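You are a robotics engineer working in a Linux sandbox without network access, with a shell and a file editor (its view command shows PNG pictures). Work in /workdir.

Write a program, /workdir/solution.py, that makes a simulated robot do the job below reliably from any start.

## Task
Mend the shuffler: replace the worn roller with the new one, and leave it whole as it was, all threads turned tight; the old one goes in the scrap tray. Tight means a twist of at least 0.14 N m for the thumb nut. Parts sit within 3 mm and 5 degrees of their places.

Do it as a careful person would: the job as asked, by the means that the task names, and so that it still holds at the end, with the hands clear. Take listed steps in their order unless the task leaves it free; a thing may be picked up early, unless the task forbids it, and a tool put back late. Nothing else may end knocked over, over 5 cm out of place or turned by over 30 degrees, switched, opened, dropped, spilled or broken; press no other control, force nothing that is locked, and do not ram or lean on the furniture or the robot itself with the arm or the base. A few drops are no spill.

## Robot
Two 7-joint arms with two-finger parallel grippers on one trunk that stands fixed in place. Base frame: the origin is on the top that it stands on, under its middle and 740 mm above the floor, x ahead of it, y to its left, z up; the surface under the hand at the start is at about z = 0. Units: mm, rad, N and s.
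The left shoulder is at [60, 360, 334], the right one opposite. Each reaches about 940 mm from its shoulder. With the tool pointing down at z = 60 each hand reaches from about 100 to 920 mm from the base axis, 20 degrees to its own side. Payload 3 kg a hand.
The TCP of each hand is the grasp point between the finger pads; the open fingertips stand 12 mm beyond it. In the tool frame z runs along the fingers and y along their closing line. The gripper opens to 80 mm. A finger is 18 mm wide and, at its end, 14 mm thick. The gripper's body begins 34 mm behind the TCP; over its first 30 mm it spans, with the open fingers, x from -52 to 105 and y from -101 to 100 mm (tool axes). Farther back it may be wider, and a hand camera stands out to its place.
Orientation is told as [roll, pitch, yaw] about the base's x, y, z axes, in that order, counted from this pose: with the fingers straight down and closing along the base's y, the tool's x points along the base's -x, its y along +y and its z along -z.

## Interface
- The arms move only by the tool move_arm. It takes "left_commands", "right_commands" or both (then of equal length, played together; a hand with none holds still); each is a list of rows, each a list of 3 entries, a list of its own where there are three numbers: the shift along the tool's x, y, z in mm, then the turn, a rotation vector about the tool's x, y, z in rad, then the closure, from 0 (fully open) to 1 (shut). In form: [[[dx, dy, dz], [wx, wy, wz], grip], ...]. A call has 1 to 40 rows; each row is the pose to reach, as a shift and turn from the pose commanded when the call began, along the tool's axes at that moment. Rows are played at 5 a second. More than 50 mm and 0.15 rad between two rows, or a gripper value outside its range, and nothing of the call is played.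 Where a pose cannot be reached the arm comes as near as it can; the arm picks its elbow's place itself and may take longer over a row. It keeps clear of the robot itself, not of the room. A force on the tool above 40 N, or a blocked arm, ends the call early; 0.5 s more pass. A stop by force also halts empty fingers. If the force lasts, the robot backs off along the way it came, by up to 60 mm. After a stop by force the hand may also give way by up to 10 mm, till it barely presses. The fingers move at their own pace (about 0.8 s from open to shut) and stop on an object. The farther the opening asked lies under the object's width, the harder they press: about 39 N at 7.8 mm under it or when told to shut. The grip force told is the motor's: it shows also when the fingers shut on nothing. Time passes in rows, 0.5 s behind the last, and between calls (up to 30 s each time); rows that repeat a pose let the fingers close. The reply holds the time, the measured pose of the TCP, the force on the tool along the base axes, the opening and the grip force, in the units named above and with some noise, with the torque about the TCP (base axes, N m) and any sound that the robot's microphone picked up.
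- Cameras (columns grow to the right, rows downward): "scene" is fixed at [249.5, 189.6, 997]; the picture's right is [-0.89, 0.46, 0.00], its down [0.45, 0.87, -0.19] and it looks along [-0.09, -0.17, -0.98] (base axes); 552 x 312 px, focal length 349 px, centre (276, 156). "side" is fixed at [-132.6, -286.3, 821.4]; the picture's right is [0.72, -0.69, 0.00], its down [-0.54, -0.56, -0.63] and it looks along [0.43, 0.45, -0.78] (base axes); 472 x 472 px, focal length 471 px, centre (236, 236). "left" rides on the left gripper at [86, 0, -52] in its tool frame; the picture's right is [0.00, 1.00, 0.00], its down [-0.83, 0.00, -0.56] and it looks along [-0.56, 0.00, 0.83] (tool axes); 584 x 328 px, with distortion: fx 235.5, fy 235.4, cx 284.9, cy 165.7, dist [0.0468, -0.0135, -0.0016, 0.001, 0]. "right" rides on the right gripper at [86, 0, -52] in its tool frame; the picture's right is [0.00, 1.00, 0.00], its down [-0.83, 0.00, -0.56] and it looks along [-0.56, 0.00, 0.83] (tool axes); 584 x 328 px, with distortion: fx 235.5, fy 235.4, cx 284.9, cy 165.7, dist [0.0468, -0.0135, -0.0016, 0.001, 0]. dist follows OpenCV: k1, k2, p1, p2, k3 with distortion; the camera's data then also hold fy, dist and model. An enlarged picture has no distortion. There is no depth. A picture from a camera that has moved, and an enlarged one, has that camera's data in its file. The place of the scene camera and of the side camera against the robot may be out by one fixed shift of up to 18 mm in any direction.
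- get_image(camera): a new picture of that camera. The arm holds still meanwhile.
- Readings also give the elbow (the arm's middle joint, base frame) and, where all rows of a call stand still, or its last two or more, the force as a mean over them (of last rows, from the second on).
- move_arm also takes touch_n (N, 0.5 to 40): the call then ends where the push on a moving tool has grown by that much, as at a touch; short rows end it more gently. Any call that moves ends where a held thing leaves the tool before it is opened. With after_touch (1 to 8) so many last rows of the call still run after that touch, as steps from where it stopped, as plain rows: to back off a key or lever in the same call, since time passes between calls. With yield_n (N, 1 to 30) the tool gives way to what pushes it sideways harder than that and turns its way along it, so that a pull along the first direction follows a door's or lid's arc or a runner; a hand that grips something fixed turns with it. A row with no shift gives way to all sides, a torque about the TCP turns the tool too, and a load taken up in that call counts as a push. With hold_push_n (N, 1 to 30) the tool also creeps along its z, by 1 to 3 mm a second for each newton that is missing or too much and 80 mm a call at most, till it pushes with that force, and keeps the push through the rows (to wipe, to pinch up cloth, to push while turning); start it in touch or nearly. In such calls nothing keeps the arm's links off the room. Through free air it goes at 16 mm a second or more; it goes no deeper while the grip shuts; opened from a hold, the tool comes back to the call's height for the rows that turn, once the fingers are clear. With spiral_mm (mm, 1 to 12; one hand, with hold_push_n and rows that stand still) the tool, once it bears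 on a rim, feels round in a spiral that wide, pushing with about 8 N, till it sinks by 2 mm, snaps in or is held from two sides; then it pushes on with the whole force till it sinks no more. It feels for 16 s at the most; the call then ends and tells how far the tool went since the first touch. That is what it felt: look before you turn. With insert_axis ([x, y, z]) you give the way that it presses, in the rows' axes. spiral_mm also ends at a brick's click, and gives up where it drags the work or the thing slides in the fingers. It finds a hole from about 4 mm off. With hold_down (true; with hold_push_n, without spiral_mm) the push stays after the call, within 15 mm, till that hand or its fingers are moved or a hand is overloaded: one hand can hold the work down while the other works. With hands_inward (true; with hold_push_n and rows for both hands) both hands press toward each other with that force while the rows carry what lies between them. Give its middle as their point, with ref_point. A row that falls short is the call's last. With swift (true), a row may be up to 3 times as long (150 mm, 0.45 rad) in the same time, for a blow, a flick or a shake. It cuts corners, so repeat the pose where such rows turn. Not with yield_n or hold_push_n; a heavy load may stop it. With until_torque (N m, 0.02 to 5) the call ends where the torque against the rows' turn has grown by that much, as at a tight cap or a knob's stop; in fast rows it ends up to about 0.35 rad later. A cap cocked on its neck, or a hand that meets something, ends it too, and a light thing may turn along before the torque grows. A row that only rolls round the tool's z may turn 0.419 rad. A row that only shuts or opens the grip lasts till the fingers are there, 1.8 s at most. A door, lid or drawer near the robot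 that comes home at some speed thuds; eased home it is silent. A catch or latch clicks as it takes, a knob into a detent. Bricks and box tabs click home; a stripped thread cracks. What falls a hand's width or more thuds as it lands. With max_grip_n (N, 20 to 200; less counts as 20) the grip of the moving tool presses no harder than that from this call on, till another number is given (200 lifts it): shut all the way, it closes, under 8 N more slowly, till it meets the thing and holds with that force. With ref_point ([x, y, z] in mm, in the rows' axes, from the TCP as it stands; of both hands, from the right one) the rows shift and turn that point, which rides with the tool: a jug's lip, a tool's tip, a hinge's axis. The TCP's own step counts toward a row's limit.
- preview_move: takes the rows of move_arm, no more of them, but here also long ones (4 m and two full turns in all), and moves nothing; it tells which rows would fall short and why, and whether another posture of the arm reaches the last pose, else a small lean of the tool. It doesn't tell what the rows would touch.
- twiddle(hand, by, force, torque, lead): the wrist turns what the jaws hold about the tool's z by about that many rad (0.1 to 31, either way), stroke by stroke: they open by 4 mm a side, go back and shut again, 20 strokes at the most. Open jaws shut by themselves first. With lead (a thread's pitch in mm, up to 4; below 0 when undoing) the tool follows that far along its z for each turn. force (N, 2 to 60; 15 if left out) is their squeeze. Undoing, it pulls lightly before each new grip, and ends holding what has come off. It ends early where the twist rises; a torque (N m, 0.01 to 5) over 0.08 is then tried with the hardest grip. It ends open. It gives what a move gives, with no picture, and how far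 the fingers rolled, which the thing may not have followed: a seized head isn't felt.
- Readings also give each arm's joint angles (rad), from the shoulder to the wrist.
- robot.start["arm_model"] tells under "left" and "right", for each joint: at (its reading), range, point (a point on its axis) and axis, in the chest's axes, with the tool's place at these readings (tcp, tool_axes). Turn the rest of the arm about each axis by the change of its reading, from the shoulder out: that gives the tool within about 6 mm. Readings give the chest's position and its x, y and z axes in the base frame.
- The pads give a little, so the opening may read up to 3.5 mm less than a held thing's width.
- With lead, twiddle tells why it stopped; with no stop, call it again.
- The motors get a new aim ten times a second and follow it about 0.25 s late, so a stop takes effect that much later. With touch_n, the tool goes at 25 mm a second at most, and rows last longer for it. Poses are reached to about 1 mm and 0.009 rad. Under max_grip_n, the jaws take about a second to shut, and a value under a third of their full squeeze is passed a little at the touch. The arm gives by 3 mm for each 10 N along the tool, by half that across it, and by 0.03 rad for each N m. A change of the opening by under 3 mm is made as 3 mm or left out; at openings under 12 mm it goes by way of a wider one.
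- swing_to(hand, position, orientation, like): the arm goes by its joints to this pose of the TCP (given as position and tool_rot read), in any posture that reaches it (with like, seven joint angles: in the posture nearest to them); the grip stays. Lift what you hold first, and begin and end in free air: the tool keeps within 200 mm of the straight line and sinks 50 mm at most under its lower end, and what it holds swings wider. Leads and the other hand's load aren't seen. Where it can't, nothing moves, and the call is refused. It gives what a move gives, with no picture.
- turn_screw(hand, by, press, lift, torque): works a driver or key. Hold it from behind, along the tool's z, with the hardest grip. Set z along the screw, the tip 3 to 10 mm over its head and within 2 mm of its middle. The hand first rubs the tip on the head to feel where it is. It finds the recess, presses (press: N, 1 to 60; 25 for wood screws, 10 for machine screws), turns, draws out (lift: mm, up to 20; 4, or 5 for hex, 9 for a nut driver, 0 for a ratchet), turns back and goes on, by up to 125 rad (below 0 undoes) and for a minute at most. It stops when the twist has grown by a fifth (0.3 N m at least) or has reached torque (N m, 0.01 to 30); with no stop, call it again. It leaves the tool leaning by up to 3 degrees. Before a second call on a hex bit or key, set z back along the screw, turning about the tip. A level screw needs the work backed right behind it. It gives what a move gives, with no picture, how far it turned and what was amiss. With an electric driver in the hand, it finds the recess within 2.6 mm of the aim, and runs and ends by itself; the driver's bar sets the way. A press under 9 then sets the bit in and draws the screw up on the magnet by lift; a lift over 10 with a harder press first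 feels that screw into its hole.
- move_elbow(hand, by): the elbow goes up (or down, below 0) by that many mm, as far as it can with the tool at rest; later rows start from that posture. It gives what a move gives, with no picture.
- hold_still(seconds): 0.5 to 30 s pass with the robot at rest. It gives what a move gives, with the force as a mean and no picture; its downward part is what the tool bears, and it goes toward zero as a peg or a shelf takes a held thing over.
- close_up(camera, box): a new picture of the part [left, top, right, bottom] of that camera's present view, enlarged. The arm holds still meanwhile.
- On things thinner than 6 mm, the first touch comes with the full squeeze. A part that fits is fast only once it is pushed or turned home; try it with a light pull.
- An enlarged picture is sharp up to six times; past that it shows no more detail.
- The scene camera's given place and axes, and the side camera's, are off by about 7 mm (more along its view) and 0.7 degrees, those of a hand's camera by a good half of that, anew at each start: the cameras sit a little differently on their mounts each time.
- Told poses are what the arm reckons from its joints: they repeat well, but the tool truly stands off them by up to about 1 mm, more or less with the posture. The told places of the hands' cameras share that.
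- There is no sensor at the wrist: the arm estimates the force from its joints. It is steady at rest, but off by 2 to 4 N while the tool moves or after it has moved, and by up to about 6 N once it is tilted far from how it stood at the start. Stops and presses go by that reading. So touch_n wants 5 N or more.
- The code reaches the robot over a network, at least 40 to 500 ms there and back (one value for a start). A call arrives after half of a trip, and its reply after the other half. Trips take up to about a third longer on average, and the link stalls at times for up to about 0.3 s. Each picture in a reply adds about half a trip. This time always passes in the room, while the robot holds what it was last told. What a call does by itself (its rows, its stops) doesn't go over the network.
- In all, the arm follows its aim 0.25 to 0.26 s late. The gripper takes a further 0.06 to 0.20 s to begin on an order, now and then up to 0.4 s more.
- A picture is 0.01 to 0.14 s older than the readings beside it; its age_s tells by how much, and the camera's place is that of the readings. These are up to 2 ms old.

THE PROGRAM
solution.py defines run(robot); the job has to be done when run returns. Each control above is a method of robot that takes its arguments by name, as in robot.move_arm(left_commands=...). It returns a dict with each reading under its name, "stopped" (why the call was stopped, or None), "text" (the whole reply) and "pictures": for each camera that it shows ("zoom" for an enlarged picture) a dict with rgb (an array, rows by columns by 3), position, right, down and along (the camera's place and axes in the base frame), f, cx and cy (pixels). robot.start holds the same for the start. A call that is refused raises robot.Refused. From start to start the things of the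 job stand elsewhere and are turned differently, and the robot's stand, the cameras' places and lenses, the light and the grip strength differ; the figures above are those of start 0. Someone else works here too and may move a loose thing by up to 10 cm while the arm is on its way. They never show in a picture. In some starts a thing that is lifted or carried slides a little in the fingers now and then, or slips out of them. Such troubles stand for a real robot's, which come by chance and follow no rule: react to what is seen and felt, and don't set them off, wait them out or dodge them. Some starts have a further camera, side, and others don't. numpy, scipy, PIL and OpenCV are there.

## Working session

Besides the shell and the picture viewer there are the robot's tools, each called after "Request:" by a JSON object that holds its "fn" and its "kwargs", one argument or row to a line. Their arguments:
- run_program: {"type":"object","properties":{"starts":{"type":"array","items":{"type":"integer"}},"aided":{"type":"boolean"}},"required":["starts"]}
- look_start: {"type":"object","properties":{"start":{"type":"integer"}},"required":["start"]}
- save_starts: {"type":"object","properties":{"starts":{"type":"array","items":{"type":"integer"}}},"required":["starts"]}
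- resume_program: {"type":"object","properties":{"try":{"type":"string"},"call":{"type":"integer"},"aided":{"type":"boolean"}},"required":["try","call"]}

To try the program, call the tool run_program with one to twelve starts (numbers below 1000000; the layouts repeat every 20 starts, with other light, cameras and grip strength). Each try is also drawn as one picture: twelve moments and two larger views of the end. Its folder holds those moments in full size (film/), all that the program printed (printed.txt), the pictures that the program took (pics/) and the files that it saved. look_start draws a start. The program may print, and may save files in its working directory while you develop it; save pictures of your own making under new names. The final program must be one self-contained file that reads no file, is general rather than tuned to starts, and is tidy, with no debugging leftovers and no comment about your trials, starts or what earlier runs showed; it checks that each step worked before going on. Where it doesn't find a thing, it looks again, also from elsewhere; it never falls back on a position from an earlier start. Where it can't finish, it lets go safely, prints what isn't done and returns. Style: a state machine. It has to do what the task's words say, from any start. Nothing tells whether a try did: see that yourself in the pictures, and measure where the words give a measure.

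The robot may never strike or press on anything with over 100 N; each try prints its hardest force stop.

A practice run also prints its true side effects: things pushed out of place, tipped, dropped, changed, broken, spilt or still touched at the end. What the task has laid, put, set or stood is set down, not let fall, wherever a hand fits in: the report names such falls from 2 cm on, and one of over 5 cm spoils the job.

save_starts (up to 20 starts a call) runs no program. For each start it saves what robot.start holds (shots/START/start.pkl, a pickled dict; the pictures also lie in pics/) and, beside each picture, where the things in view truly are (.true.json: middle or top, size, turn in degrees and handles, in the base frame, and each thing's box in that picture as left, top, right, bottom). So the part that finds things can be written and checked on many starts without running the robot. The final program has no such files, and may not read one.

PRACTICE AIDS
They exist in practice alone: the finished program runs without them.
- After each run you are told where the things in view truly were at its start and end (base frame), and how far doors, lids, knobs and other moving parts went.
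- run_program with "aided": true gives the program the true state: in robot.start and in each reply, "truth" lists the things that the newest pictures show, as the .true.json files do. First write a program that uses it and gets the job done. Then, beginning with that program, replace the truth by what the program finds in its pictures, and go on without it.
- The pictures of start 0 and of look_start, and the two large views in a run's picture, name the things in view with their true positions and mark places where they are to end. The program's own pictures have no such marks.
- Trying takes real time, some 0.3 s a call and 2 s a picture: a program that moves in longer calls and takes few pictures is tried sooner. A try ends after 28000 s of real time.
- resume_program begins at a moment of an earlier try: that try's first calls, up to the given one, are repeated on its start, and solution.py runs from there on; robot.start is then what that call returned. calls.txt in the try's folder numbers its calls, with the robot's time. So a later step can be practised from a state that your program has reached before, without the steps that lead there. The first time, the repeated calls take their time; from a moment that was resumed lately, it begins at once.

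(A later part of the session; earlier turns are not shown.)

Request:
{"fn": "run_program", "kwargs": {
  "starts": [1,3,4,7,8,10,12,15,16,18,9,14],
  "aided": true
}}

```text
start 1: the program ran to its end; ended at 28 s after 42 calls; force stops 0; side effects: none; picture: runs/010_start1/film.png
truly, at the start (base frame, mm): card shuffler middle [174.0, 101.0, 46.0], turned -91.0 degrees; card feeder middle [175.0, 147.0, 90.0], turned -91.0 degrees; feed roller middle [175.0, 172.0, 69.0], turned -91.0 degrees; new roller middle [265.0, 297.0, 19.0], turned -82.0 degrees; thumb nut middle [117.0, 149.0, 91.0], turned -91.0 degrees; thumb nut middle [233.0, 147.0, 91.0], turned -91.0 degrees; worn roller middle [174.0, 122.0, 69.0], turned -91.0 degrees; scrap tray top [205.0, -200.0, 4.0], turned -90.0 degrees; leaflet middle [493.0, 184.0, 133.0], turned -76.0 degrees; roller rest middle [265.0, 298.0, 11.0], turned -82.0 degrees
truly, at the end (base frame, mm): card shuffler middle [174.0, 101.0, 46.0], turned -91.0 degrees; card feeder middle [175.0, 147.0, 90.0], turned -91.0 degrees; feed roller middle [175.0, 172.0, 69.0], turned -91.0 degrees; new roller middle [265.0, 297.0, 19.0], turned -82.0 degrees; thumb nut middle [117.0, 149.0, 91.0], turned -91.0 degrees; thumb nut middle [233.0, 147.0, 91.0], turned -91.0 degrees; worn roller middle [174.0, 122.0, 69.0], turned -91.0 degrees; scrap tray top [205.0, -200.0, 4.0], turned -90.0 degrees; roller rest middle [265.0, 298.0, 11.0], turned -82.0 degrees; leaflet middle [493.0, 184.0, 133.0], turned -76.0 degrees; scrap tray middle [205.0, -200.0, 13.0], turned -90.0 degrees
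5 right hand would fall short: row 1 (row 1: the arm would meet the other arm; short by 10.0 mm and 0.052 rad; another posture of the arm reaches the la
roller [265.0, 297.0, 19.0] 8.0 0.25 0 every row is in reach
roller [265.0, 297.0, 19.0] 8.0 0.25 0.5 every row is in reach
roller [265.0, 297.0, 19.0] 188.0 -0.25 -0.5 every row is in reach
roller [265.0, 297.0, 19.0] 188.0 -0.25 0 every row is in reach
roller [265.0, 297.0, 19.0] 188.0 -0.25 0.5 right hand would fall short: row 1, 2 (row 1: the arm would meet the other arm; short by 37.0 mm and 0.209 rad; another posture of the arm reaches the
roller [265.0, 297.0, 19.0] 188.0 0 -0.5 every row is in reach
roller [265.0, 297.0, 19.0] 188.0 0 0 every row is in reach
roller [265.0, 297.0, 19.0] 188.0 0 0.5 right hand would fall short: row 1, 2 (row 1: the arm would meet the other arm; short by 119.0 mm and 0.628 rad; another posture of the arm reaches th
roller [265.0, 297.0, 19.0] 188.0 0.25 -0.5 right hand would fall short: row 1, 2 (row 1: the arm is stretched; short by 23.0 mm and 0.122 rad; another posture of the arm reaches the last pose)
roller [265.0, 297.0, 19.0] 188.0 0.25 0 right hand would fall short: row 1, 2 (row 1: the arm would meet the other arm; short by 65.0 mm and 0.332 rad; another posture of the arm reaches the
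roller [265.0, 297.0, 19.0] 188.0 0.25 0.5 right hand would fall short: row 1, 2 (row 1: the arm would meet the other arm; short by 148.0 mm and 0.716 rad; no clear posture reaches the last pos
nut [117.00883368 148.01223957 103.        ] 1 every row is in reach
nut [117.00883368 148.01223957 103.        ] -1 right hand would fall short: row 11 (row 11: the arm would meet the robot's body; short by 0.0 mm and 0.087 rad; another posture of the arm reaches the last pose)
nut [232.99116632 145.98776043 103.        ] 1 every row is in reach
nut [232.99116632 145.98776043 103.        ] -1 every row is in reach
 t 24.7 p [200.2, 152.3, 230.5] rot [0.0, -0.002, 0.321] F [-1.4, -0.2, 1.0] T [-0.23, -0.17, 0.0] w 79.9 0.1 stop None | cmd [200.2 152.3 230.5]
 t 25.9 p [200.1, 152.3, 230.7] rot [0.0, -0.002, 0.323] F [-1.3, -0.2, 1.1] T [-0.24, -0.16, 0.0] w 79.9 0.0 stop None | cmd [200.1 152.3 230.7]
 t 27.0 p [200.1, 152.3, 230.7] rot [0.0, -0.002, 0.323] F [-1.4, -0.2, 1.0] T [-0.24, -0.17, 0.0] w 79.9 0.1 stop None | cmd [200.1 152.3 230.7]
 t 28.1 p [200.1, 152.3, 230.7] rot [0.0, -0.002, 0.323] F [-1.5, -0.3, 1.2] T [-0.22, -0.17, 0.0] w 79.9 0.0 stop None | cmd [200.1 152.3 230.7]

start 3: the program ran to its end; ended at 24 s after 42 calls; force stops 0; side effects: none; picture: runs/010_start3/film.png
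truly, at the start (base frame, mm): card shuffler middle [228.0, 97.0, 46.0], turned -141.0 degrees; card feeder middle [264.0, 126.0, 90.0], turned -141.0 degrees; feed roller middle [283.0, 142.0, 69.0], turned -141.0 degrees; new roller middle [216.0, 288.0, 19.0], turned -70.0 degrees; thumb nut middle [228.0, 172.0, 91.0], turned -141.0 degrees; thumb nut middle [301.0, 82.0, 91.0], turned -141.0 degrees; worn roller middle [244.0, 111.0, 69.0], turned -141.0 degrees; scrap tray top [255.0, -200.0, 4.0], turned -90.0 degrees; leaflet middle [598.0, 137.0, 133.0], turned -92.0 degrees
truly, at the end (base frame, mm): card shuffler middle [228.0, 97.0, 46.0], turned -141.0 degrees; card feeder middle [264.0, 126.0, 90.0], turned -141.0 degrees; feed roller middle [283.0, 142.0, 69.0], turned -141.0 degrees; new roller middle [216.0, 288.0, 19.0], turned -70.0 degrees; thumb nut middle [228.0, 172.0, 91.0], turned -141.0 degrees; thumb nut middle [301.0, 82.0, 91.0], turned -141.0 degrees; worn roller middle [244.0, 111.0, 69.0], turned -141.0 degrees; scrap tray top [255.0, -200.0, 4.0], turned -90.0 degrees; roller rest middle [216.0, 289.0, 11.0], turned -70.0 degrees; leaflet middle [598.0, 137.0, 133.0], turned -92.0 degrees; scrap tray middle [255.0, -200.0, 13.0], turned -90.0 degrees
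0] 20.0 0.25 -0.5 right hand would fall short: row 1, 2 (row 1: the arm would meet the robot's body; short by 10.0 mm and 0.035 rad; no clear posture reaches the last p
roller [216.0, 288.0, 19.0] 20.0 0.25 0 every row is in reach
roller [216.0, 288.0, 19.0] 20.0 0.25 0.5 every row is in reach
roller [216.0, 288.0, 19.0] 200.0 -0.25 -0.5 every row is in reach
roller [216.0, 288.0, 19.0] 200.0 -0.25 0 every row is in reach
roller [216.0, 288.0, 19.0] 200.0 -0.25 0.5 right hand would fall short: row 1, 2 (row 1: the arm would meet the robot's body; short by 7.0 mm and 0.052 rad; no clear posture reaches the last po
roller [216.0, 288.0, 19.0] 200.0 0 -0.5 every row is in reach
roller [216.0, 288.0, 19.0] 200.0 0 0 right hand would fall short: row 1, 2 (row 1: the arm would meet the other arm; short by 8.0 mm and 0.052 rad; no clear posture reaches the last pose 
roller [216.0, 288.0, 19.0] 200.0 0 0.5 right hand would fall short: row 1, 2 (row 1: the arm would meet the other arm; short by 119.0 mm and 0.698 rad; no clear posture reaches the last pos
roller [216.0, 288.0, 19.0] 200.0 0.25 -0.5 right hand would fall short: row 1 (row 1: the arm is stretched; short by 14.0 mm and 0.07 rad; another posture of the arm reaches the last pose)
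roller [216.0, 288.0, 19.0] 200.0 0.25 0 right hand would fall short: row 1, 2 (row 1: the arm would meet the other arm; short by 87.0 mm and 0.489 rad; no clear posture reaches the last pose
roller [216.0, 288.0, 19.0] 200.0 0.25 0.5 right hand would fall short: row 1, 2 (row 1: the arm would meet the other arm; short by 162.0 mm and 0.873 rad; no clear posture reaches the last pos
nut [227.49941732 171.07446576 103.        ] 1 every row is in reach
nut [227.49941732 171.07446576 103.        ] -1 every row is in reach
nut [300.50058268  80.92553424 103.        ] 1 every row is in reach
nut [300.50058268  80.92553424 103.        ] -1 every row is in reach
 t 17.3 p [287.1, 132.6, 228.1] rot [0.003, 0.0, 0.293] F [0.2, -1.4, 0.9] T [0.22, -0.13, -0.07] w 79.9 0.0 stop None | cmd [287.3 133.2 228.7]
 t 19.6 p [270.4, 149.2, 228.3] rot [0.0, 0.002, 1.302] F [1.6, -0.6, 0.7] T [0.3, 0.09, -0.11] w 79.9 0.0 stop None | cmd [270.5 149.5 228.7]
 t 21.8 p [247.8, 143.8, 229.1] rot [-0.002, 0.002, 2.304] F [1.9, -0.8, -0.4] T [0.15, 0.17, -0.05] w 79.9 0.0 stop None | cmd [247.8 144.2 228.7]
 t 24.0 p [239.5, 121.9, 228.5] rot [0.0, -0.001, -2.983] F [1.5, -0.9, 0.5] T [0.16, 0.05, -0.09] w 79.9 0.0 stop None | cmd [240.  122.2 228.7]

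start 4: the program ran to its end; ended at 39 s after 42 calls; force stops 0; side effects: none; picture: runs/010_start4/film.png
truly, at the start (base frame, mm): card shuffler middle [296.0, 141.0, 46.0], turned -113.0 degrees; card feeder middle [313.0, 183.0, 90.0], turned -113.0 degrees; feed roller middle [323.0, 207.0, 69.0], turned -113.0 degrees; new roller middle [196.0, 326.0, 19.0], turned -65.0 degrees; thumb nut middle [260.0, 207.0, 91.0], turned -113.0 degrees; thumb nut middle [367.0, 162.0, 91.0], turned -113.0 degrees; worn roller middle [304.0, 161.0, 69.0], turned -113.0 degrees; scrap tray top [305.0, -100.0, 4.0], turned -90.0 degrees; leaflet middle [598.0, 173.0, 133.0], turned -99.0 degrees; roller rest middle [196.0, 327.0, 11.0], turned -65.0 degrees
truly, at the end (base frame, mm): card shuffler middle [296.0, 141.0, 46.0], turned -113.0 degrees; card feeder middle [313.0, 183.0, 90.0], turned -113.0 degrees; feed roller middle [323.0, 207.0, 69.0], turned -113.0 degrees; new roller middle [196.0, 326.0, 19.0], turned -65.0 degrees; thumb nut middle [260.0, 207.0, 91.0], turned -113.0 degrees; thumb nut middle [367.0, 162.0, 91.0], turned -113.0 degrees; worn roller middle [304.0, 161.0, 69.0], turned -113.0 degrees; scrap tray top [305.0, -100.0, 4.0], turned -90.0 degrees; roller rest middle [196.0, 327.0, 11.0], turned -65.0 degrees; leaflet middle [598.0, 173.0, 133.0], turned -99.0 degrees; scrap tray middle [305.0, -100.0, 13.0], turned -90.0 degrees
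25 0.5 right hand would fall short: row 2 (row 2: the arm would meet the robot's body; short by 8.0 mm and 0.0 rad; no clear posture reaches the last pose fr
roller [196.0, 326.0, 19.0] 205.0 -0.25 -0.5 every row is in reach
roller [196.0, 326.0, 19.0] 205.0 -0.25 0 right hand would fall short: row 2 (row 2: the arm would meet the robot's body; short by 75.0 mm and 0.0 rad; no clear posture reaches the last pose f
roller [196.0, 326.0, 19.0] 205.0 -0.25 0.5 right hand would fall short: row 1, 2 (row 1: the arm would meet the other arm; short by 108.0 mm and 0.663 rad; no clear posture reaches the last pos
roller [196.0, 326.0, 19.0] 205.0 0 -0.5 every row is in reach
roller [196.0, 326.0, 19.0] 205.0 0 0 right hand would fall short: row 1, 2 (row 1: the arm would meet the other arm; short by 75.0 mm and 0.419 rad; no clear posture reaches the last pose
roller [196.0, 326.0, 19.0] 205.0 0 0.5 right hand would fall short: row 1, 2 (row 1: the arm would meet the other arm; short by 155.0 mm and 0.855 rad; no clear posture reaches the last pos
roller [196.0, 326.0, 19.0] 205.0 0.25 -0.5 right hand would fall short: row 1, 2 (row 1: the arm is stretched; short by 55.0 mm and 0.314 rad; no clear posture reaches the last pose from here; 
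roller [196.0, 326.0, 19.0] 205.0 0.25 0 right hand would fall short: row 1, 2 (row 1: the arm would meet the other arm; short by 125.0 mm and 0.663 rad; no clear posture reaches the last pos
roller [196.0, 326.0, 19.0] 205.0 0.25 0.5 right hand would fall short: row 1, 2 (row 1: the arm would meet the other arm; short by 196.0 mm and 0.995 rad; no clear posture reaches the last pos
nut [259.6107185  205.66240545 103.        ] 1 every row is in reach
nut [259.6107185  205.66240545 103.        ] -1 every row is in reach
nut [366.3892815  160.33759455 103.        ] 1 every row is in reach
nut [366.3892815  160.33759455 103.        ] -1 every row is in reach
 t 28.9 p [336.1, 190.1, 228.1] rot [0.003, 0.0, 0.3] F [-0.4, -0.9, -1.2] T [0.13, -0.06, 0.03] w 80.1 0.1 stop None | cmd [336.3 190.2 228.7]
 t 31.9 p [319.4, 206.8, 228.4] rot [-0.002, 0.002, 1.304] F [0.4, -0.5, -0.7] T [0.19, -0.09, 0.02] w 80.1 0.1 stop None | cmd [319.5 206.5 228.7]
 t 34.9 p [296.7, 201.8, 228.3] rot [0.004, 0.002, 2.301] F [1.5, -1.6, -1.2] T [0.24, 0.08, 0.03] w 80.1 0.0 stop None | cmd [296.8 201.2 228.7]
 t 37.9 p [289.1, 179.2, 228.8] rot [0.0, 0.002, -2.981] F [-0.1, -0.1, -1.2] T [0.07, 0.11, -0.06] w 80.1 0.0 stop None | cmd [289.  179.2 228.7]

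start 7: the program ran to its end; ended at 32 s after 42 calls; force stops 0; side effects: none; picture: runs/010_start7/film.png
truly, at the start (base frame, mm): card shuffler middle [293.0, 104.0, 46.0], turned -68.0 degrees; card feeder middle [275.0, 147.0, 90.0], turned -68.0 degrees; feed roller middle [266.0, 171.0, 69.0], turned -68.0 degrees; new roller middle [107.0, 204.0, 19.0], turned -78.0 degrees; thumb nut middle [221.0, 126.0, 91.0], turned -68.0 degrees; thumb nut middle [329.0, 169.0, 91.0], turned -68.0 degrees; worn roller middle [285.0, 124.0, 69.0], turned -68.0 degrees; scrap tray top [255.0, -150.0, 4.0], turned -90.0 degrees; leaflet middle [516.0, 84.0, 133.0], turned -89.0 degrees
truly, at the end (base frame, mm): card shuffler middle [293.0, 104.0, 46.0], turned -68.0 degrees; card feeder middle [275.0, 147.0, 90.0], turned -68.0 degrees; feed roller middle [266.0, 171.0, 69.0], turned -68.0 degrees; new roller middle [107.0, 204.0, 19.0], turned -78.0 degrees; thumb nut middle [221.0, 126.0, 91.0], turned -68.0 degrees; thumb nut middle [329.0, 169.0, 91.0], turned -68.0 degrees; worn roller middle [285.0, 124.0, 69.0], turned -68.0 degrees; scrap tray top [255.0, -150.0, 4.0], turned -90.0 degrees; roller rest middle [107.0, 205.0, 11.0], turned -78.0 degrees; leaflet middle [516.0, 84.0, 133.0], turned -89.0 degrees; scrap tray middle [255.0, -150.0, 13.0], turned -90.0 degrees
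ort: row 2 (row 2: the arm would meet the robot's body; short by 75.0 mm and 0.0 rad; no clear posture reaches the last pose f
roller [107.0, 204.0, 19.0] 192.0 -0.25 0.5 right hand would fall short: row 2 (row 2: the arm would meet the robot's body; short by 70.0 mm and 0.0 rad; no clear posture reaches the last pose f
roller [107.0, 204.0, 19.0] 192.0 0 -0.5 right hand would fall short: row 1, 2 (row 1: the arm would meet the other arm; short by 21.0 mm and 0.122 rad; no clear posture reaches the last pose
roller [107.0, 204.0, 19.0] 192.0 0 0 right hand would fall short: row 1, 2 (row 1: the arm would meet the other arm; short by 50.0 mm and 0.262 rad; no clear posture reaches the last pose
roller [107.0, 204.0, 19.0] 192.0 0 0.5 right hand would fall short: row 1, 2 (row 1: the arm would meet the robot's body; short by 25.0 mm and 0.122 rad; no clear posture reaches the last p
roller [107.0, 204.0, 19.0] 192.0 0.25 -0.5 right hand would fall short: row 1, 2 (row 1: the arm would meet the robot's body; short by 40.0 mm and 0.227 rad; no clear posture reaches the last p
roller [107.0, 204.0, 19.0] 192.0 0.25 0 right hand would fall short: row 1, 2 (row 1: the arm would meet the other arm; short by 110.0 mm and 0.559 rad; no clear posture reaches the last pos
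roller [107.0, 204.0, 19.0] 192.0 0.25 0.5 right hand would fall short: row 1, 2 (row 1: the arm would meet the other arm; short by 170.0 mm and 0.803 rad; no clear posture reaches the last pos
nut [221.22333644 125.27281758 103.        ] 1 every row is in reach
nut [221.22333644 125.27281758 103.        ] -1 every row is in reach
nut [328.77666356 168.72718242 103.        ] 1 every row is in reach
nut [328.77666356 168.72718242 103.        ] -1 every row is in reach
   >> ['head pan, tilt: [-0.086, 1.086]']
 t 23.5 p [298.2, 154.1, 228.3] rot [0.0, -0.002, 0.298] F [-0.1, -0.1, 1.0] T [-0.03, -0.01, 0.15] w 80.0 0.1 stop None | cmd [298.3 154.2 228.7]
   >> ['head pan, tilt: [-0.086, 1.086]']
 t 26.1 p [281.6, 170.8, 228.7] rot [0.002, 0.0, 1.305] F [-1.4, 0.3, 2.0] T [0.0, -0.14, 0.06] w 80.0 0.1 stop None | cmd [281.5 170.5 228.7]
   >> ['head pan, tilt: [-0.086, 1.086]']
 t 28.7 p [258.2, 165.1, 228.7] rot [-0.002, 0.0, 2.302] F [-0.2, 0.5, 1.8] T [0.01, 0.08, 0.06] w 80.0 0.1 stop None | cmd [258.8 165.2 228.7]
   >> ['head pan, tilt: [-0.086, 1.086]']
 t 31.3 p [251.6, 143.2, 228.5] rot [0.002, 0.002, -2.981] F [0.7, 0.7, 1.6] T [0.02, 0.14, 0.09] w 80.0 0.0 stop None | cmd [251.  143.2 228.7]

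start 8: the program ran to its end; ended at 35 s after 42 calls; force stops 0; side effects: none; picture: runs/010_start8/film.png
truly, at the start (base frame, mm): card shuffler middle [172.0, 52.0, 46.0], turned -80.0 degrees; card feeder middle [164.0, 97.0, 90.0], turned -80.0 degrees; feed roller middle [160.0, 122.0, 69.0], turned -80.0 degrees; new roller middle [354.0, 311.0, 19.0], turned -125.0 degrees; thumb nut middle [107.0, 88.0, 91.0], turned -80.0 degrees; thumb nut middle [221.0, 108.0, 91.0], turned -80.0 degrees; worn roller middle [169.0, 73.0, 69.0], turned -80.0 degrees; scrap tray top [392.0, 46.0, 4.0], turned -45.0 degrees; leaflet middle [616.0, 146.0, 133.0], turned -95.0 degrees; roller rest middle [354.0, 312.0, 11.0], turned -125.0 degrees; scrap tray middle [392.0, 46.0, 13.0], turned -45.0 degrees
truly, at the end (base frame, mm): card shuffler middle [172.0, 52.0, 46.0], turned -80.0 degrees; card feeder middle [164.0, 97.0, 90.0], turned -80.0 degrees; feed roller middle [160.0, 122.0, 69.0], turned -80.0 degrees; new roller middle [354.0, 311.0, 19.0], turned -125.0 degrees; thumb nut middle [107.0, 88.0, 91.0], turned -80.0 degrees; thumb nut middle [221.0, 108.0, 91.0], turned -80.0 degrees; worn roller middle [169.0, 73.0, 69.0], turned -80.0 degrees; scrap tray top [392.0, 46.0, 4.0], turned -45.0 degrees; scrap tray middle [392.0, 46.0, 13.0], turned -45.0 degrees; roller rest middle [354.0, 312.0, 11.0], turned -125.0 degrees
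 other arm; short by 84.0 mm and 0.559 rad; another posture of the arm reaches the
roller [354.0, 311.0, 19.0] -35.0 0 0 every row is in reach
roller [354.0, 311.0, 19.0] -35.0 0 0.5 every row is in reach
roller [354.0, 311.0, 19.0] -35.0 0.25 -0.5 right hand would fall short: row 1, 2 (row 1: the arm would meet the other arm; short by 81.0 mm and 0.541 rad; another posture of the arm reaches the
roller [354.0, 311.0, 19.0] -35.0 0.25 0 every row is in reach
roller [354.0, 311.0, 19.0] -35.0 0.25 0.5 every row is in reach
roller [354.0, 311.0, 19.0] 145.0 -0.25 -0.5 every row is in reach
roller [354.0, 311.0, 19.0] 145.0 -0.25 0 every row is in reach
roller [354.0, 311.0, 19.0] 145.0 -0.25 0.5 right hand would fall short: row 1, 2 (row 1: the arm would meet the other arm; short by 89.0 mm and 0.297 rad; another posture of the arm reaches the
roller [354.0, 311.0, 19.0] 145.0 0 -0.5 every row is in reach
roller [354.0, 311.0, 19.0] 145.0 0 0 every row is in reach
roller [354.0, 311.0, 19.0] 145.0 0 0.5 right hand would fall short: row 1, 2 (row 1: the arm would meet the other arm; short by 98.0 mm and 0.314 rad; another posture of the arm reaches the
roller [354.0, 311.0, 19.0] 145.0 0.25 -0.5 every row is in reach
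roller [354.0, 311.0, 19.0] 145.0 0.25 0 every row is in reach
roller [354.0, 311.0, 19.0] 145.0 0.25 0.5 right hand would fall short: row 1, 2 (row 1: the arm would meet the other arm; short by 113.0 mm and 0.332 rad; no clear posture reaches the last pos
nut [106.88115033  86.9284057  103.        ] 1 every row is in reach
nut [106.88115033  86.9284057  103.        ] -1 right hand would fall short: row 10, 11 (row 10: the arm would meet the robot's body; short by 0.0 mm and 0.297 rad; another posture of the arm reaches the last pose)
nut [221.11884967 107.0715943  103.        ] 1 every row is in reach
nut [221.11884967 107.0715943  103.        ] -1 every row is in reach
 t 26.7 p [187.0, 104.7, 228.3] rot [-0.007, -0.002, 0.298] F [0.6, -0.8, 0.9] T [0.26, -0.02, -0.08] w 80.0 0.0 stop None | cmd [187.3 104.2 228.7]
 t 29.4 p [170.6, 120.9, 228.3] rot [0.001, 0.002, 1.305] F [0.6, -0.9, 1.3] T [0.2, 0.01, -0.03] w 80.0 0.1 stop None | cmd [170.5 120.5 228.7]
 t 32.2 p [147.7, 115.9, 228.4] rot [-0.002, 0.002, 2.302] F [0.9, -1.2, 0.6] T [0.24, 0.05, -0.02] w 80.0 0.0 stop None | cmd [147.8 115.2 228.7]
 t 35.0 p [140.2, 93.4, 228.5] rot [-0.005, 0.004, -2.979] F [-0.6, 0.3, 1.2] T [0.01, 0.07, 0.0] w 80.0 0.1 stop None | cmd [140.   93.2 228.7]

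start 10: the program ran to its end; ended at 29 s after 42 calls; force stops 0; side effects: none; picture: runs/010_start10/film.png
truly, at the start (base frame, mm): card shuffler middle [243.0, 47.0, 46.0], turned -72.0 degrees; card feeder middle [228.0, 91.0, 90.0], turned -72.0 degrees; feed roller middle [220.0, 115.0, 69.0], turned -72.0 degrees; new roller middle [358.0, 271.0, 19.0], turned -56.0 degrees; thumb nut middle [173.0, 74.0, 91.0], turned -72.0 degrees; thumb nut middle [283.0, 110.0, 91.0], turned -72.0 degrees; worn roller middle [236.0, 68.0, 69.0], turned -72.0 degrees; scrap tray top [255.0, -200.0, 4.0], turned -90.0 degrees; leaflet middle [542.0, -23.0, 133.0], turned -75.0 degrees; roller rest middle [358.0, 271.0, 11.0], turned -56.0 degrees
truly, at the end (base frame, mm): card shuffler middle [243.0, 47.0, 46.0], turned -72.0 degrees; card feeder middle [228.0, 91.0, 90.0], turned -72.0 degrees; feed roller middle [220.0, 115.0, 69.0], turned -72.0 degrees; new roller middle [358.0, 271.0, 19.0], turned -56.0 degrees; thumb nut middle [173.0, 74.0, 91.0], turned -72.0 degrees; thumb nut middle [283.0, 110.0, 91.0], turned -72.0 degrees; worn roller middle [236.0, 68.0, 69.0], turned -72.0 degrees; scrap tray top [255.0, -200.0, 4.0], turned -90.0 degrees; roller rest middle [358.0, 271.0, 11.0], turned -56.0 degrees; scrap tray middle [255.0, -200.0, 13.0], turned -90.0 degrees; leaflet middle [542.0, -23.0, 133.0], turned -75.0 degrees
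71.0, 19.0] 34.0 -0.25 0.5 right hand would fall short: row 1, 2 (row 1: the arm is stretched; short by 57.0 mm and 0.192 rad; no clear posture reaches the last pose from here; 
roller [358.0, 271.0, 19.0] 34.0 0 -0.5 every row is in reach
roller [358.0, 271.0, 19.0] 34.0 0 0 every row is in reach
roller [358.0, 271.0, 19.0] 34.0 0 0.5 right hand would fall short: row 1, 2 (row 1: the arm is stretched; short by 29.0 mm and 0.105 rad; another posture of the arm reaches the last pose)
roller [358.0, 271.0, 19.0] 34.0 0.25 -0.5 every row is in reach
roller [358.0, 271.0, 19.0] 34.0 0.25 0 every row is in reach
roller [358.0, 271.0, 19.0] 34.0 0.25 0.5 every row is in reach
roller [358.0, 271.0, 19.0] 214.0 -0.25 -0.5 every row is in reach
roller [358.0, 271.0, 19.0] 214.0 -0.25 0 every row is in reach
roller [358.0, 271.0, 19.0] 214.0 -0.25 0.5 every row is in reach
roller [358.0, 271.0, 19.0] 214.0 0 -0.5 right hand would fall short: row 1, 2 (row 1: the arm is stretched; short by 25.0 mm and 0.157 rad; another posture of the arm reaches the last pose)
roller [358.0, 271.0, 19.0] 214.0 0 0 every row is in reach
roller [358.0, 271.0, 19.0] 214.0 0 0.5 every row is in reach
roller [358.0, 271.0, 19.0] 214.0 0.25 -0.5 right hand would fall short: row 1, 2 (row 1: the arm is stretched; short by 60.0 mm and 0.401 rad; no clear posture reaches the last pose from here; 
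roller [358.0, 271.0, 19.0] 214.0 0.25 0 every row is in reach
roller [358.0, 271.0, 19.0] 214.0 0.25 0.5 right hand would fall short: row 1, 2 (row 1: the arm would meet the other arm; short by 56.0 mm and 0.401 rad; another posture of the arm reaches the
nut [172.83872205  73.07701433 103.        ] 1 every row is in reach
nut [172.83872205  73.07701433 103.        ] -1 every row is in reach
nut [283.16127795 108.92298567 103.        ] 1 every row is in reach
nut [283.16127795 108.92298567 103.        ] -1 every row is in reach
 t 21.6 p [250.9, 98.8, 228.8] rot [-0.002, 0.003, 0.302] F [2.3, 0.3, -0.6] T [0.09, 0.19, 0.1] w 79.9 0.1 stop None | cmd [251.3  98.2 228.7]
 t 23.9 p [233.9, 114.4, 228.5] rot [0.005, 0.002, 1.302] F [1.1, 0.8, -0.6] T [0.04, 0.06, -0.11] w 79.9 0.0 stop None | cmd [234.5 114.5 228.7]
 t 26.3 p [210.9, 109.3, 228.9] rot [-0.003, -0.002, 2.302] F [0.6, 0.3, -1.6] T [0.03, 0.14, 0.02] w 79.9 0.0 stop None | cmd [211.8 109.2 228.7]
 t 28.7 p [203.8, 87.0, 228.9] rot [0.002, 0.0, -2.985] F [-0.2, -0.4, 0.3] T [0.16, 0.15, -0.1] w 79.9 0.0 stop None | cmd [204.   87.2 228.7]

start 12: the program ran to its end; ended at 33 s after 42 calls; force stops 0; side effects: none; picture: runs/010_start12/film.png
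truly, at the start (base frame, mm): card shuffler middle [220.0, 149.0, 46.0], turned -18.0 degrees; card feeder middle [176.0, 163.0, 90.0], turned -18.0 degrees; feed roller middle [152.0, 171.0, 69.0], turned -18.0 degrees; new roller middle [344.0, 323.0, 19.0], turned -85.0 degrees; thumb nut middle [157.0, 108.0, 91.0], turned -18.0 degrees; thumb nut middle [193.0, 219.0, 91.0], turned -18.0 degrees; worn roller middle [199.0, 156.0, 69.0], turned -18.0 degrees; scrap tray top [305.0, -150.0, 4.0], turned -90.0 degrees; leaflet middle [558.0, 179.0, 133.0], turned -100.0 degrees; roller rest middle [344.0, 324.0, 11.0], turned -85.0 degrees
truly, at the end (base frame, mm): card shuffler middle [220.0, 149.0, 46.0], turned -18.0 degrees; card feeder middle [176.0, 163.0, 90.0], turned -18.0 degrees; feed roller middle [152.0, 171.0, 69.0], turned -18.0 degrees; new roller middle [344.0, 323.0, 19.0], turned -85.0 degrees; thumb nut middle [157.0, 108.0, 91.0], turned -18.0 degrees; thumb nut middle [193.0, 219.0, 91.0], turned -18.0 degrees; worn roller middle [199.0, 156.0, 69.0], turned -18.0 degrees; scrap tray top [305.0, -150.0, 4.0], turned -90.0 degrees; roller rest middle [344.0, 324.0, 11.0], turned -85.0 degrees; leaflet middle [558.0, 179.0, 133.0], turned -100.0 degrees; scrap tray middle [305.0, -150.0, 13.0], turned -90.0 degrees
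5 -0.5 every row is in reach
roller [344.0, 323.0, 19.0] 185.0 -0.25 0 every row is in reach
roller [344.0, 323.0, 19.0] 185.0 -0.25 0.5 every row is in reach
roller [344.0, 323.0, 19.0] 185.0 0 -0.5 right hand would fall short: row 1, 2 (row 1: the arm is stretched; short by 13.0 mm and 0.07 rad; another posture of the arm reaches the last pose)
roller [344.0, 323.0, 19.0] 185.0 0 0 every row is in reach
roller [344.0, 323.0, 19.0] 185.0 0 0.5 right hand would fall short: row 1, 2 (row 1: the arm would meet the other arm; short by 85.0 mm and 0.436 rad; another posture of the arm reaches the
roller [344.0, 323.0, 19.0] 185.0 0.25 -0.5 right hand would fall short: row 1, 2 (row 1: the arm is stretched; short by 69.0 mm and 0.332 rad; no clear posture reaches the last pose from here; 
roller [344.0, 323.0, 19.0] 185.0 0.25 0 right hand would fall short: row 1 (row 1: the arm is stretched; short by 4.0 mm and 0.017 rad; another posture of the arm reaches the last pose)
roller [344.0, 323.0, 19.0] 185.0 0.25 0.5 right hand would fall short: row 1, 2 (row 1: the arm would meet the other arm; short by 117.0 mm and 0.559 rad; another posture of the arm reaches th
nut [158.07701433 107.83872205 103.        ] 1 every row is in reach
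nut [158.07701433 107.83872205 103.        ] -1 every row is in reach
nut [193.92298567 218.16127795 103.        ] 1 right hand would fall short: row 1, 2, 3, 4, 5, 6, 7, 8, 9, 10, 11 (row 1: the arm would meet the other arm; short by 4.0 mm and 0.0 rad; no clear posture reaches the last pose from here; it does with the tool turned by [0.105, 0.244, 0.0] rad about 
nut [193.92298567 218.16127795 103.        ] -1 right hand would fall short: row 1, 2, 3, 4, 5, 6, 7, 8, 9, 10, 11 (row 1: the arm would meet the other arm; short by 4.0 mm and 0.0 rad; no clear posture reaches the last pose from here; it does with the tool turned by [0.087, 0.244, 0.0] rad about 
 t 28.4 p [212.2, 159.0, 235.9] rot [-0.001, 0.002, 0.429] F [1.4, -0.9, 0.2] T [0.1, 0.0, -0.2] w 79.9 0.0 stop None | cmd [212.2 159.  235.9]
 t 29.9 p [212.1, 159.0, 235.8] rot [-0.001, 0.002, 0.431] F [1.2, -1.2, 0.3] T [0.11, -0.02, -0.19] w 79.9 0.0 stop None | cmd [212.1 159.  235.8]
 t 31.4 p [212.1, 159.0, 235.8] rot [-0.001, 0.002, 0.431] F [1.2, -1.2, 0.3] T [0.11, -0.02, -0.19] w 79.9 0.0 stop None | cmd [212.1 159.  235.8]
 t 32.8 p [212.1, 159.0, 235.8] rot [-0.001, 0.002, 0.431] F [1.2, -1.1, 0.3] T [0.11, -0.02, -0.19] w 79.9 0.1 stop None | cmd [212.1 159.  235.8]

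start 15: the program ran to its end; ended at 39 s after 42 calls; force stops 0; side effects: none; picture: runs/010_start15/film.png
truly, at the start (base frame, mm): card shuffler middle [328.0, 75.0, 46.0], turned -73.0 degrees; card feeder middle [314.0, 119.0, 90.0], turned -73.0 degrees; feed roller middle [307.0, 143.0, 69.0], turned -73.0 degrees; new roller middle [193.0, 294.0, 19.0], turned -92.0 degrees; thumb nut middle [259.0, 103.0, 91.0], turned -73.0 degrees; thumb nut middle [370.0, 137.0, 91.0], turned -73.0 degrees; worn roller middle [321.0, 96.0, 69.0], turned -73.0 degrees; scrap tray top [305.0, -150.0, 4.0], turned -90.0 degrees; leaflet middle [586.0, 136.0, 133.0], turned -97.0 degrees; scrap tray middle [305.0, -150.0, 13.0], turned -90.0 degrees
truly, at the end (base frame, mm): card shuffler middle [328.0, 75.0, 46.0], turned -73.0 degrees; card feeder middle [314.0, 119.0, 90.0], turned -73.0 degrees; feed roller middle [307.0, 143.0, 69.0], turned -73.0 degrees; new roller middle [193.0, 294.0, 19.0], turned -92.0 degrees; thumb nut middle [259.0, 103.0, 91.0], turned -73.0 degrees; thumb nut middle [370.0, 137.0, 91.0], turned -73.0 degrees; worn roller middle [321.0, 96.0, 69.0], turned -73.0 degrees; scrap tray top [305.0, -150.0, 4.0], turned -90.0 degrees; roller rest middle [193.0, 294.0, 11.0], turned -92.0 degrees; leaflet middle [586.0, 136.0, 133.0], turned -97.0 degrees; scrap tray middle [305.0, -150.0, 13.0], turned -90.0 degrees
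m would meet the robot's body; short by 83.0 mm and 0.0 rad; no clear posture reaches the last pose f
roller [193.0, 294.0, 19.0] -2.0 0.25 0.5 right hand would fall short: row 2 (row 2: the arm would meet the robot's body; short by 14.0 mm and 0.0 rad; no clear posture reaches the last pose f
roller [193.0, 294.0, 19.0] 178.0 -0.25 -0.5 every row is in reach
roller [193.0, 294.0, 19.0] 178.0 -0.25 0 right hand would fall short: row 2 (row 2: the arm would meet the robot's body; short by 28.0 mm and 0.0 rad; no clear posture reaches the last pose f
roller [193.0, 294.0, 19.0] 178.0 -0.25 0.5 right hand would fall short: row 1, 2 (row 1: the arm would meet the other arm; short by 124.0 mm and 0.593 rad; no clear posture reaches the last pos
roller [193.0, 294.0, 19.0] 178.0 0 -0.5 every row is in reach
roller [193.0, 294.0, 19.0] 178.0 0 0 right hand would fall short: row 1, 2 (row 1: the arm would meet the other arm; short by 50.0 mm and 0.227 rad; no clear posture reaches the last pose
roller [193.0, 294.0, 19.0] 178.0 0 0.5 right hand would fall short: row 1, 2 (row 1: the arm would meet the other arm; short by 161.0 mm and 0.716 rad; no clear posture reaches the last pos
roller [193.0, 294.0, 19.0] 178.0 0.25 -0.5 every row is in reach
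roller [193.0, 294.0, 19.0] 178.0 0.25 0 right hand would fall short: row 1, 2 (row 1: the arm would meet the other arm; short by 95.0 mm and 0.419 rad; no clear posture reaches the last pose
roller [193.0, 294.0, 19.0] 178.0 0.25 0.5 right hand would fall short: row 1, 2 (row 1: the arm would meet the other arm; short by 180.0 mm and 0.733 rad; no clear posture reaches the last pos
nut [258.53432415 102.04244113 103.        ] 1 every row is in reach
nut [258.53432415 102.04244113 103.        ] -1 every row is in reach
nut [369.46567585 135.95755887 103.        ] 1 every row is in reach
nut [369.46567585 135.95755887 103.        ] -1 every row is in reach
 t 29.5 p [337.4, 126.2, 228.6] rot [0.0, 0.0, 0.295] F [0.8, -1.3, 1.0] T [0.12, 0.02, 0.08] w 79.9 0.0 stop None | cmd [337.3 126.2 228.7]
 t 32.6 p [320.7, 142.7, 229.0] rot [0.0, 0.002, 1.3] F [0.5, -1.0, 1.6] T [0.11, -0.14, -0.02] w 79.9 0.1 stop None | cmd [320.5 142.5 228.7]
 t 35.5 p [297.6, 137.2, 228.4] rot [-0.002, 0.004, 2.3] F [0.9, 1.2, 1.0] T [-0.15, 0.12, 0.05] w 79.9 0.0 stop None | cmd [297.8 137.2 228.7]
 t 38.4 p [290.2, 115.3, 228.3] rot [0.002, 0.004, -2.978] F [-0.4, -0.6, 0.1] T [-0.16, -0.13, 0.05] w 79.9 0.1 stop None | cmd [290.  115.2 228.7]

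start 16: the program ran to its end; ended at 29 s after 42 calls; force stops 0; side effects: none; picture: runs/010_start16/film.png
truly, at the start (base frame, mm): card shuffler middle [402.0, 170.0, 46.0], turned -117.0 degrees; card feeder middle [423.0, 211.0, 90.0], turned -117.0 degrees; feed roller middle [435.0, 234.0, 69.0], turned -117.0 degrees; new roller middle [171.0, 269.0, 19.0], turned -67.0 degrees; thumb nut middle [372.0, 238.0, 91.0], turned -117.0 degrees; thumb nut middle [475.0, 186.0, 91.0], turned -117.0 degrees; worn roller middle [412.0, 189.0, 69.0], turned -117.0 degrees; scrap tray top [305.0, -100.0, 4.0], turned -90.0 degrees; leaflet middle [645.0, 264.0, 133.0], turned -91.0 degrees; scrap tray middle [305.0, -100.0, 13.0], turned -90.0 degrees; roller rest middle [170.0, 270.0, 11.0], turned -67.0 degrees
truly, at the end (base frame, mm): card shuffler middle [402.0, 170.0, 46.0], turned -117.0 degrees; card feeder middle [423.0, 211.0, 90.0], turned -117.0 degrees; feed roller middle [435.0, 234.0, 69.0], turned -117.0 degrees; new roller middle [171.0, 269.0, 19.0], turned -67.0 degrees; thumb nut middle [372.0, 238.0, 91.0], turned -117.0 degrees; thumb nut middle [475.0, 186.0, 91.0], turned -117.0 degrees; worn roller middle [412.0, 189.0, 69.0], turned -117.0 degrees; scrap tray top [305.0, -100.0, 4.0], turned -90.0 degrees; leaflet middle [645.0, 264.0, 133.0], turned -91.0 degrees; roller rest middle [170.0, 270.0, 11.0], turned -67.0 degrees; scrap tray middle [305.0, -100.0, 13.0], turned -90.0 degrees
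et the robot's body; short by 22.0 mm and 0.0 rad; no clear posture reaches the last pose f
roller [171.0, 269.0, 19.0] 203.0 -0.25 0 right hand would fall short: row 2 (row 2: the arm would meet the robot's body; short by 80.0 mm and 0.0 rad; no clear posture reaches the last pose f
roller [171.0, 269.0, 19.0] 203.0 -0.25 0.5 right hand would fall short: row 1, 2 (row 1: the arm would meet the robot's body; short by 17.0 mm and 0.105 rad; no clear posture reaches the last p
roller [171.0, 269.0, 19.0] 203.0 0 -0.5 right hand would fall short: row 2 (row 2: the arm would meet the robot's body; short by 50.0 mm and 0.0 rad; no clear posture reaches the last pose f
roller [171.0, 269.0, 19.0] 203.0 0 0 right hand would fall short: row 1, 2 (row 1: the arm would meet the other arm; short by 63.0 mm and 0.384 rad; no clear posture reaches the last pose
roller [171.0, 269.0, 19.0] 203.0 0 0.5 right hand would fall short: row 1, 2 (row 1: the arm would meet the other arm; short by 125.0 mm and 0.733 rad; no clear posture reaches the last pos
roller [171.0, 269.0, 19.0] 203.0 0.25 -0.5 right hand would fall short: row 1, 2 (row 1: the arm would meet the other arm; short by 49.0 mm and 0.279 rad; no clear posture reaches the last pose
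roller [171.0, 269.0, 19.0] 203.0 0.25 0 right hand would fall short: row 1, 2 (row 1: the arm would meet the other arm; short by 112.0 mm and 0.646 rad; no clear posture reaches the last pos
roller [171.0, 269.0, 19.0] 203.0 0.25 0.5 right hand would fall short: row 1, 2 (row 1: the arm would meet the other arm; short by 174.0 mm and 0.925 rad; no clear posture reaches the last pos
nut [371.3216216  237.33144898 103.        ] 1 every row is in reach
nut [371.3216216  237.33144898 103.        ] -1 every row is in reach
nut [474.6783784  184.66855102 103.        ] 1 every row is in reach
nut [474.6783784  184.66855102 103.        ] -1 every row is in reach
 t 21.6 p [445.9, 218.5, 228.9] rot [-0.002, 0.0, 0.306] F [-0.4, 0.0, 1.2] T [-0.15, -0.16, -0.04] w 79.9 0.2 stop None | cmd [446.3 218.2 228.7]
 t 24.1 p [429.8, 233.7, 229.0] rot [-0.004, 0.002, 1.305] F [0.8, -0.4, 1.5] T [-0.07, -0.04, -0.14] w 79.9 0.0 stop None | cmd [429.5 234.5 228.7]
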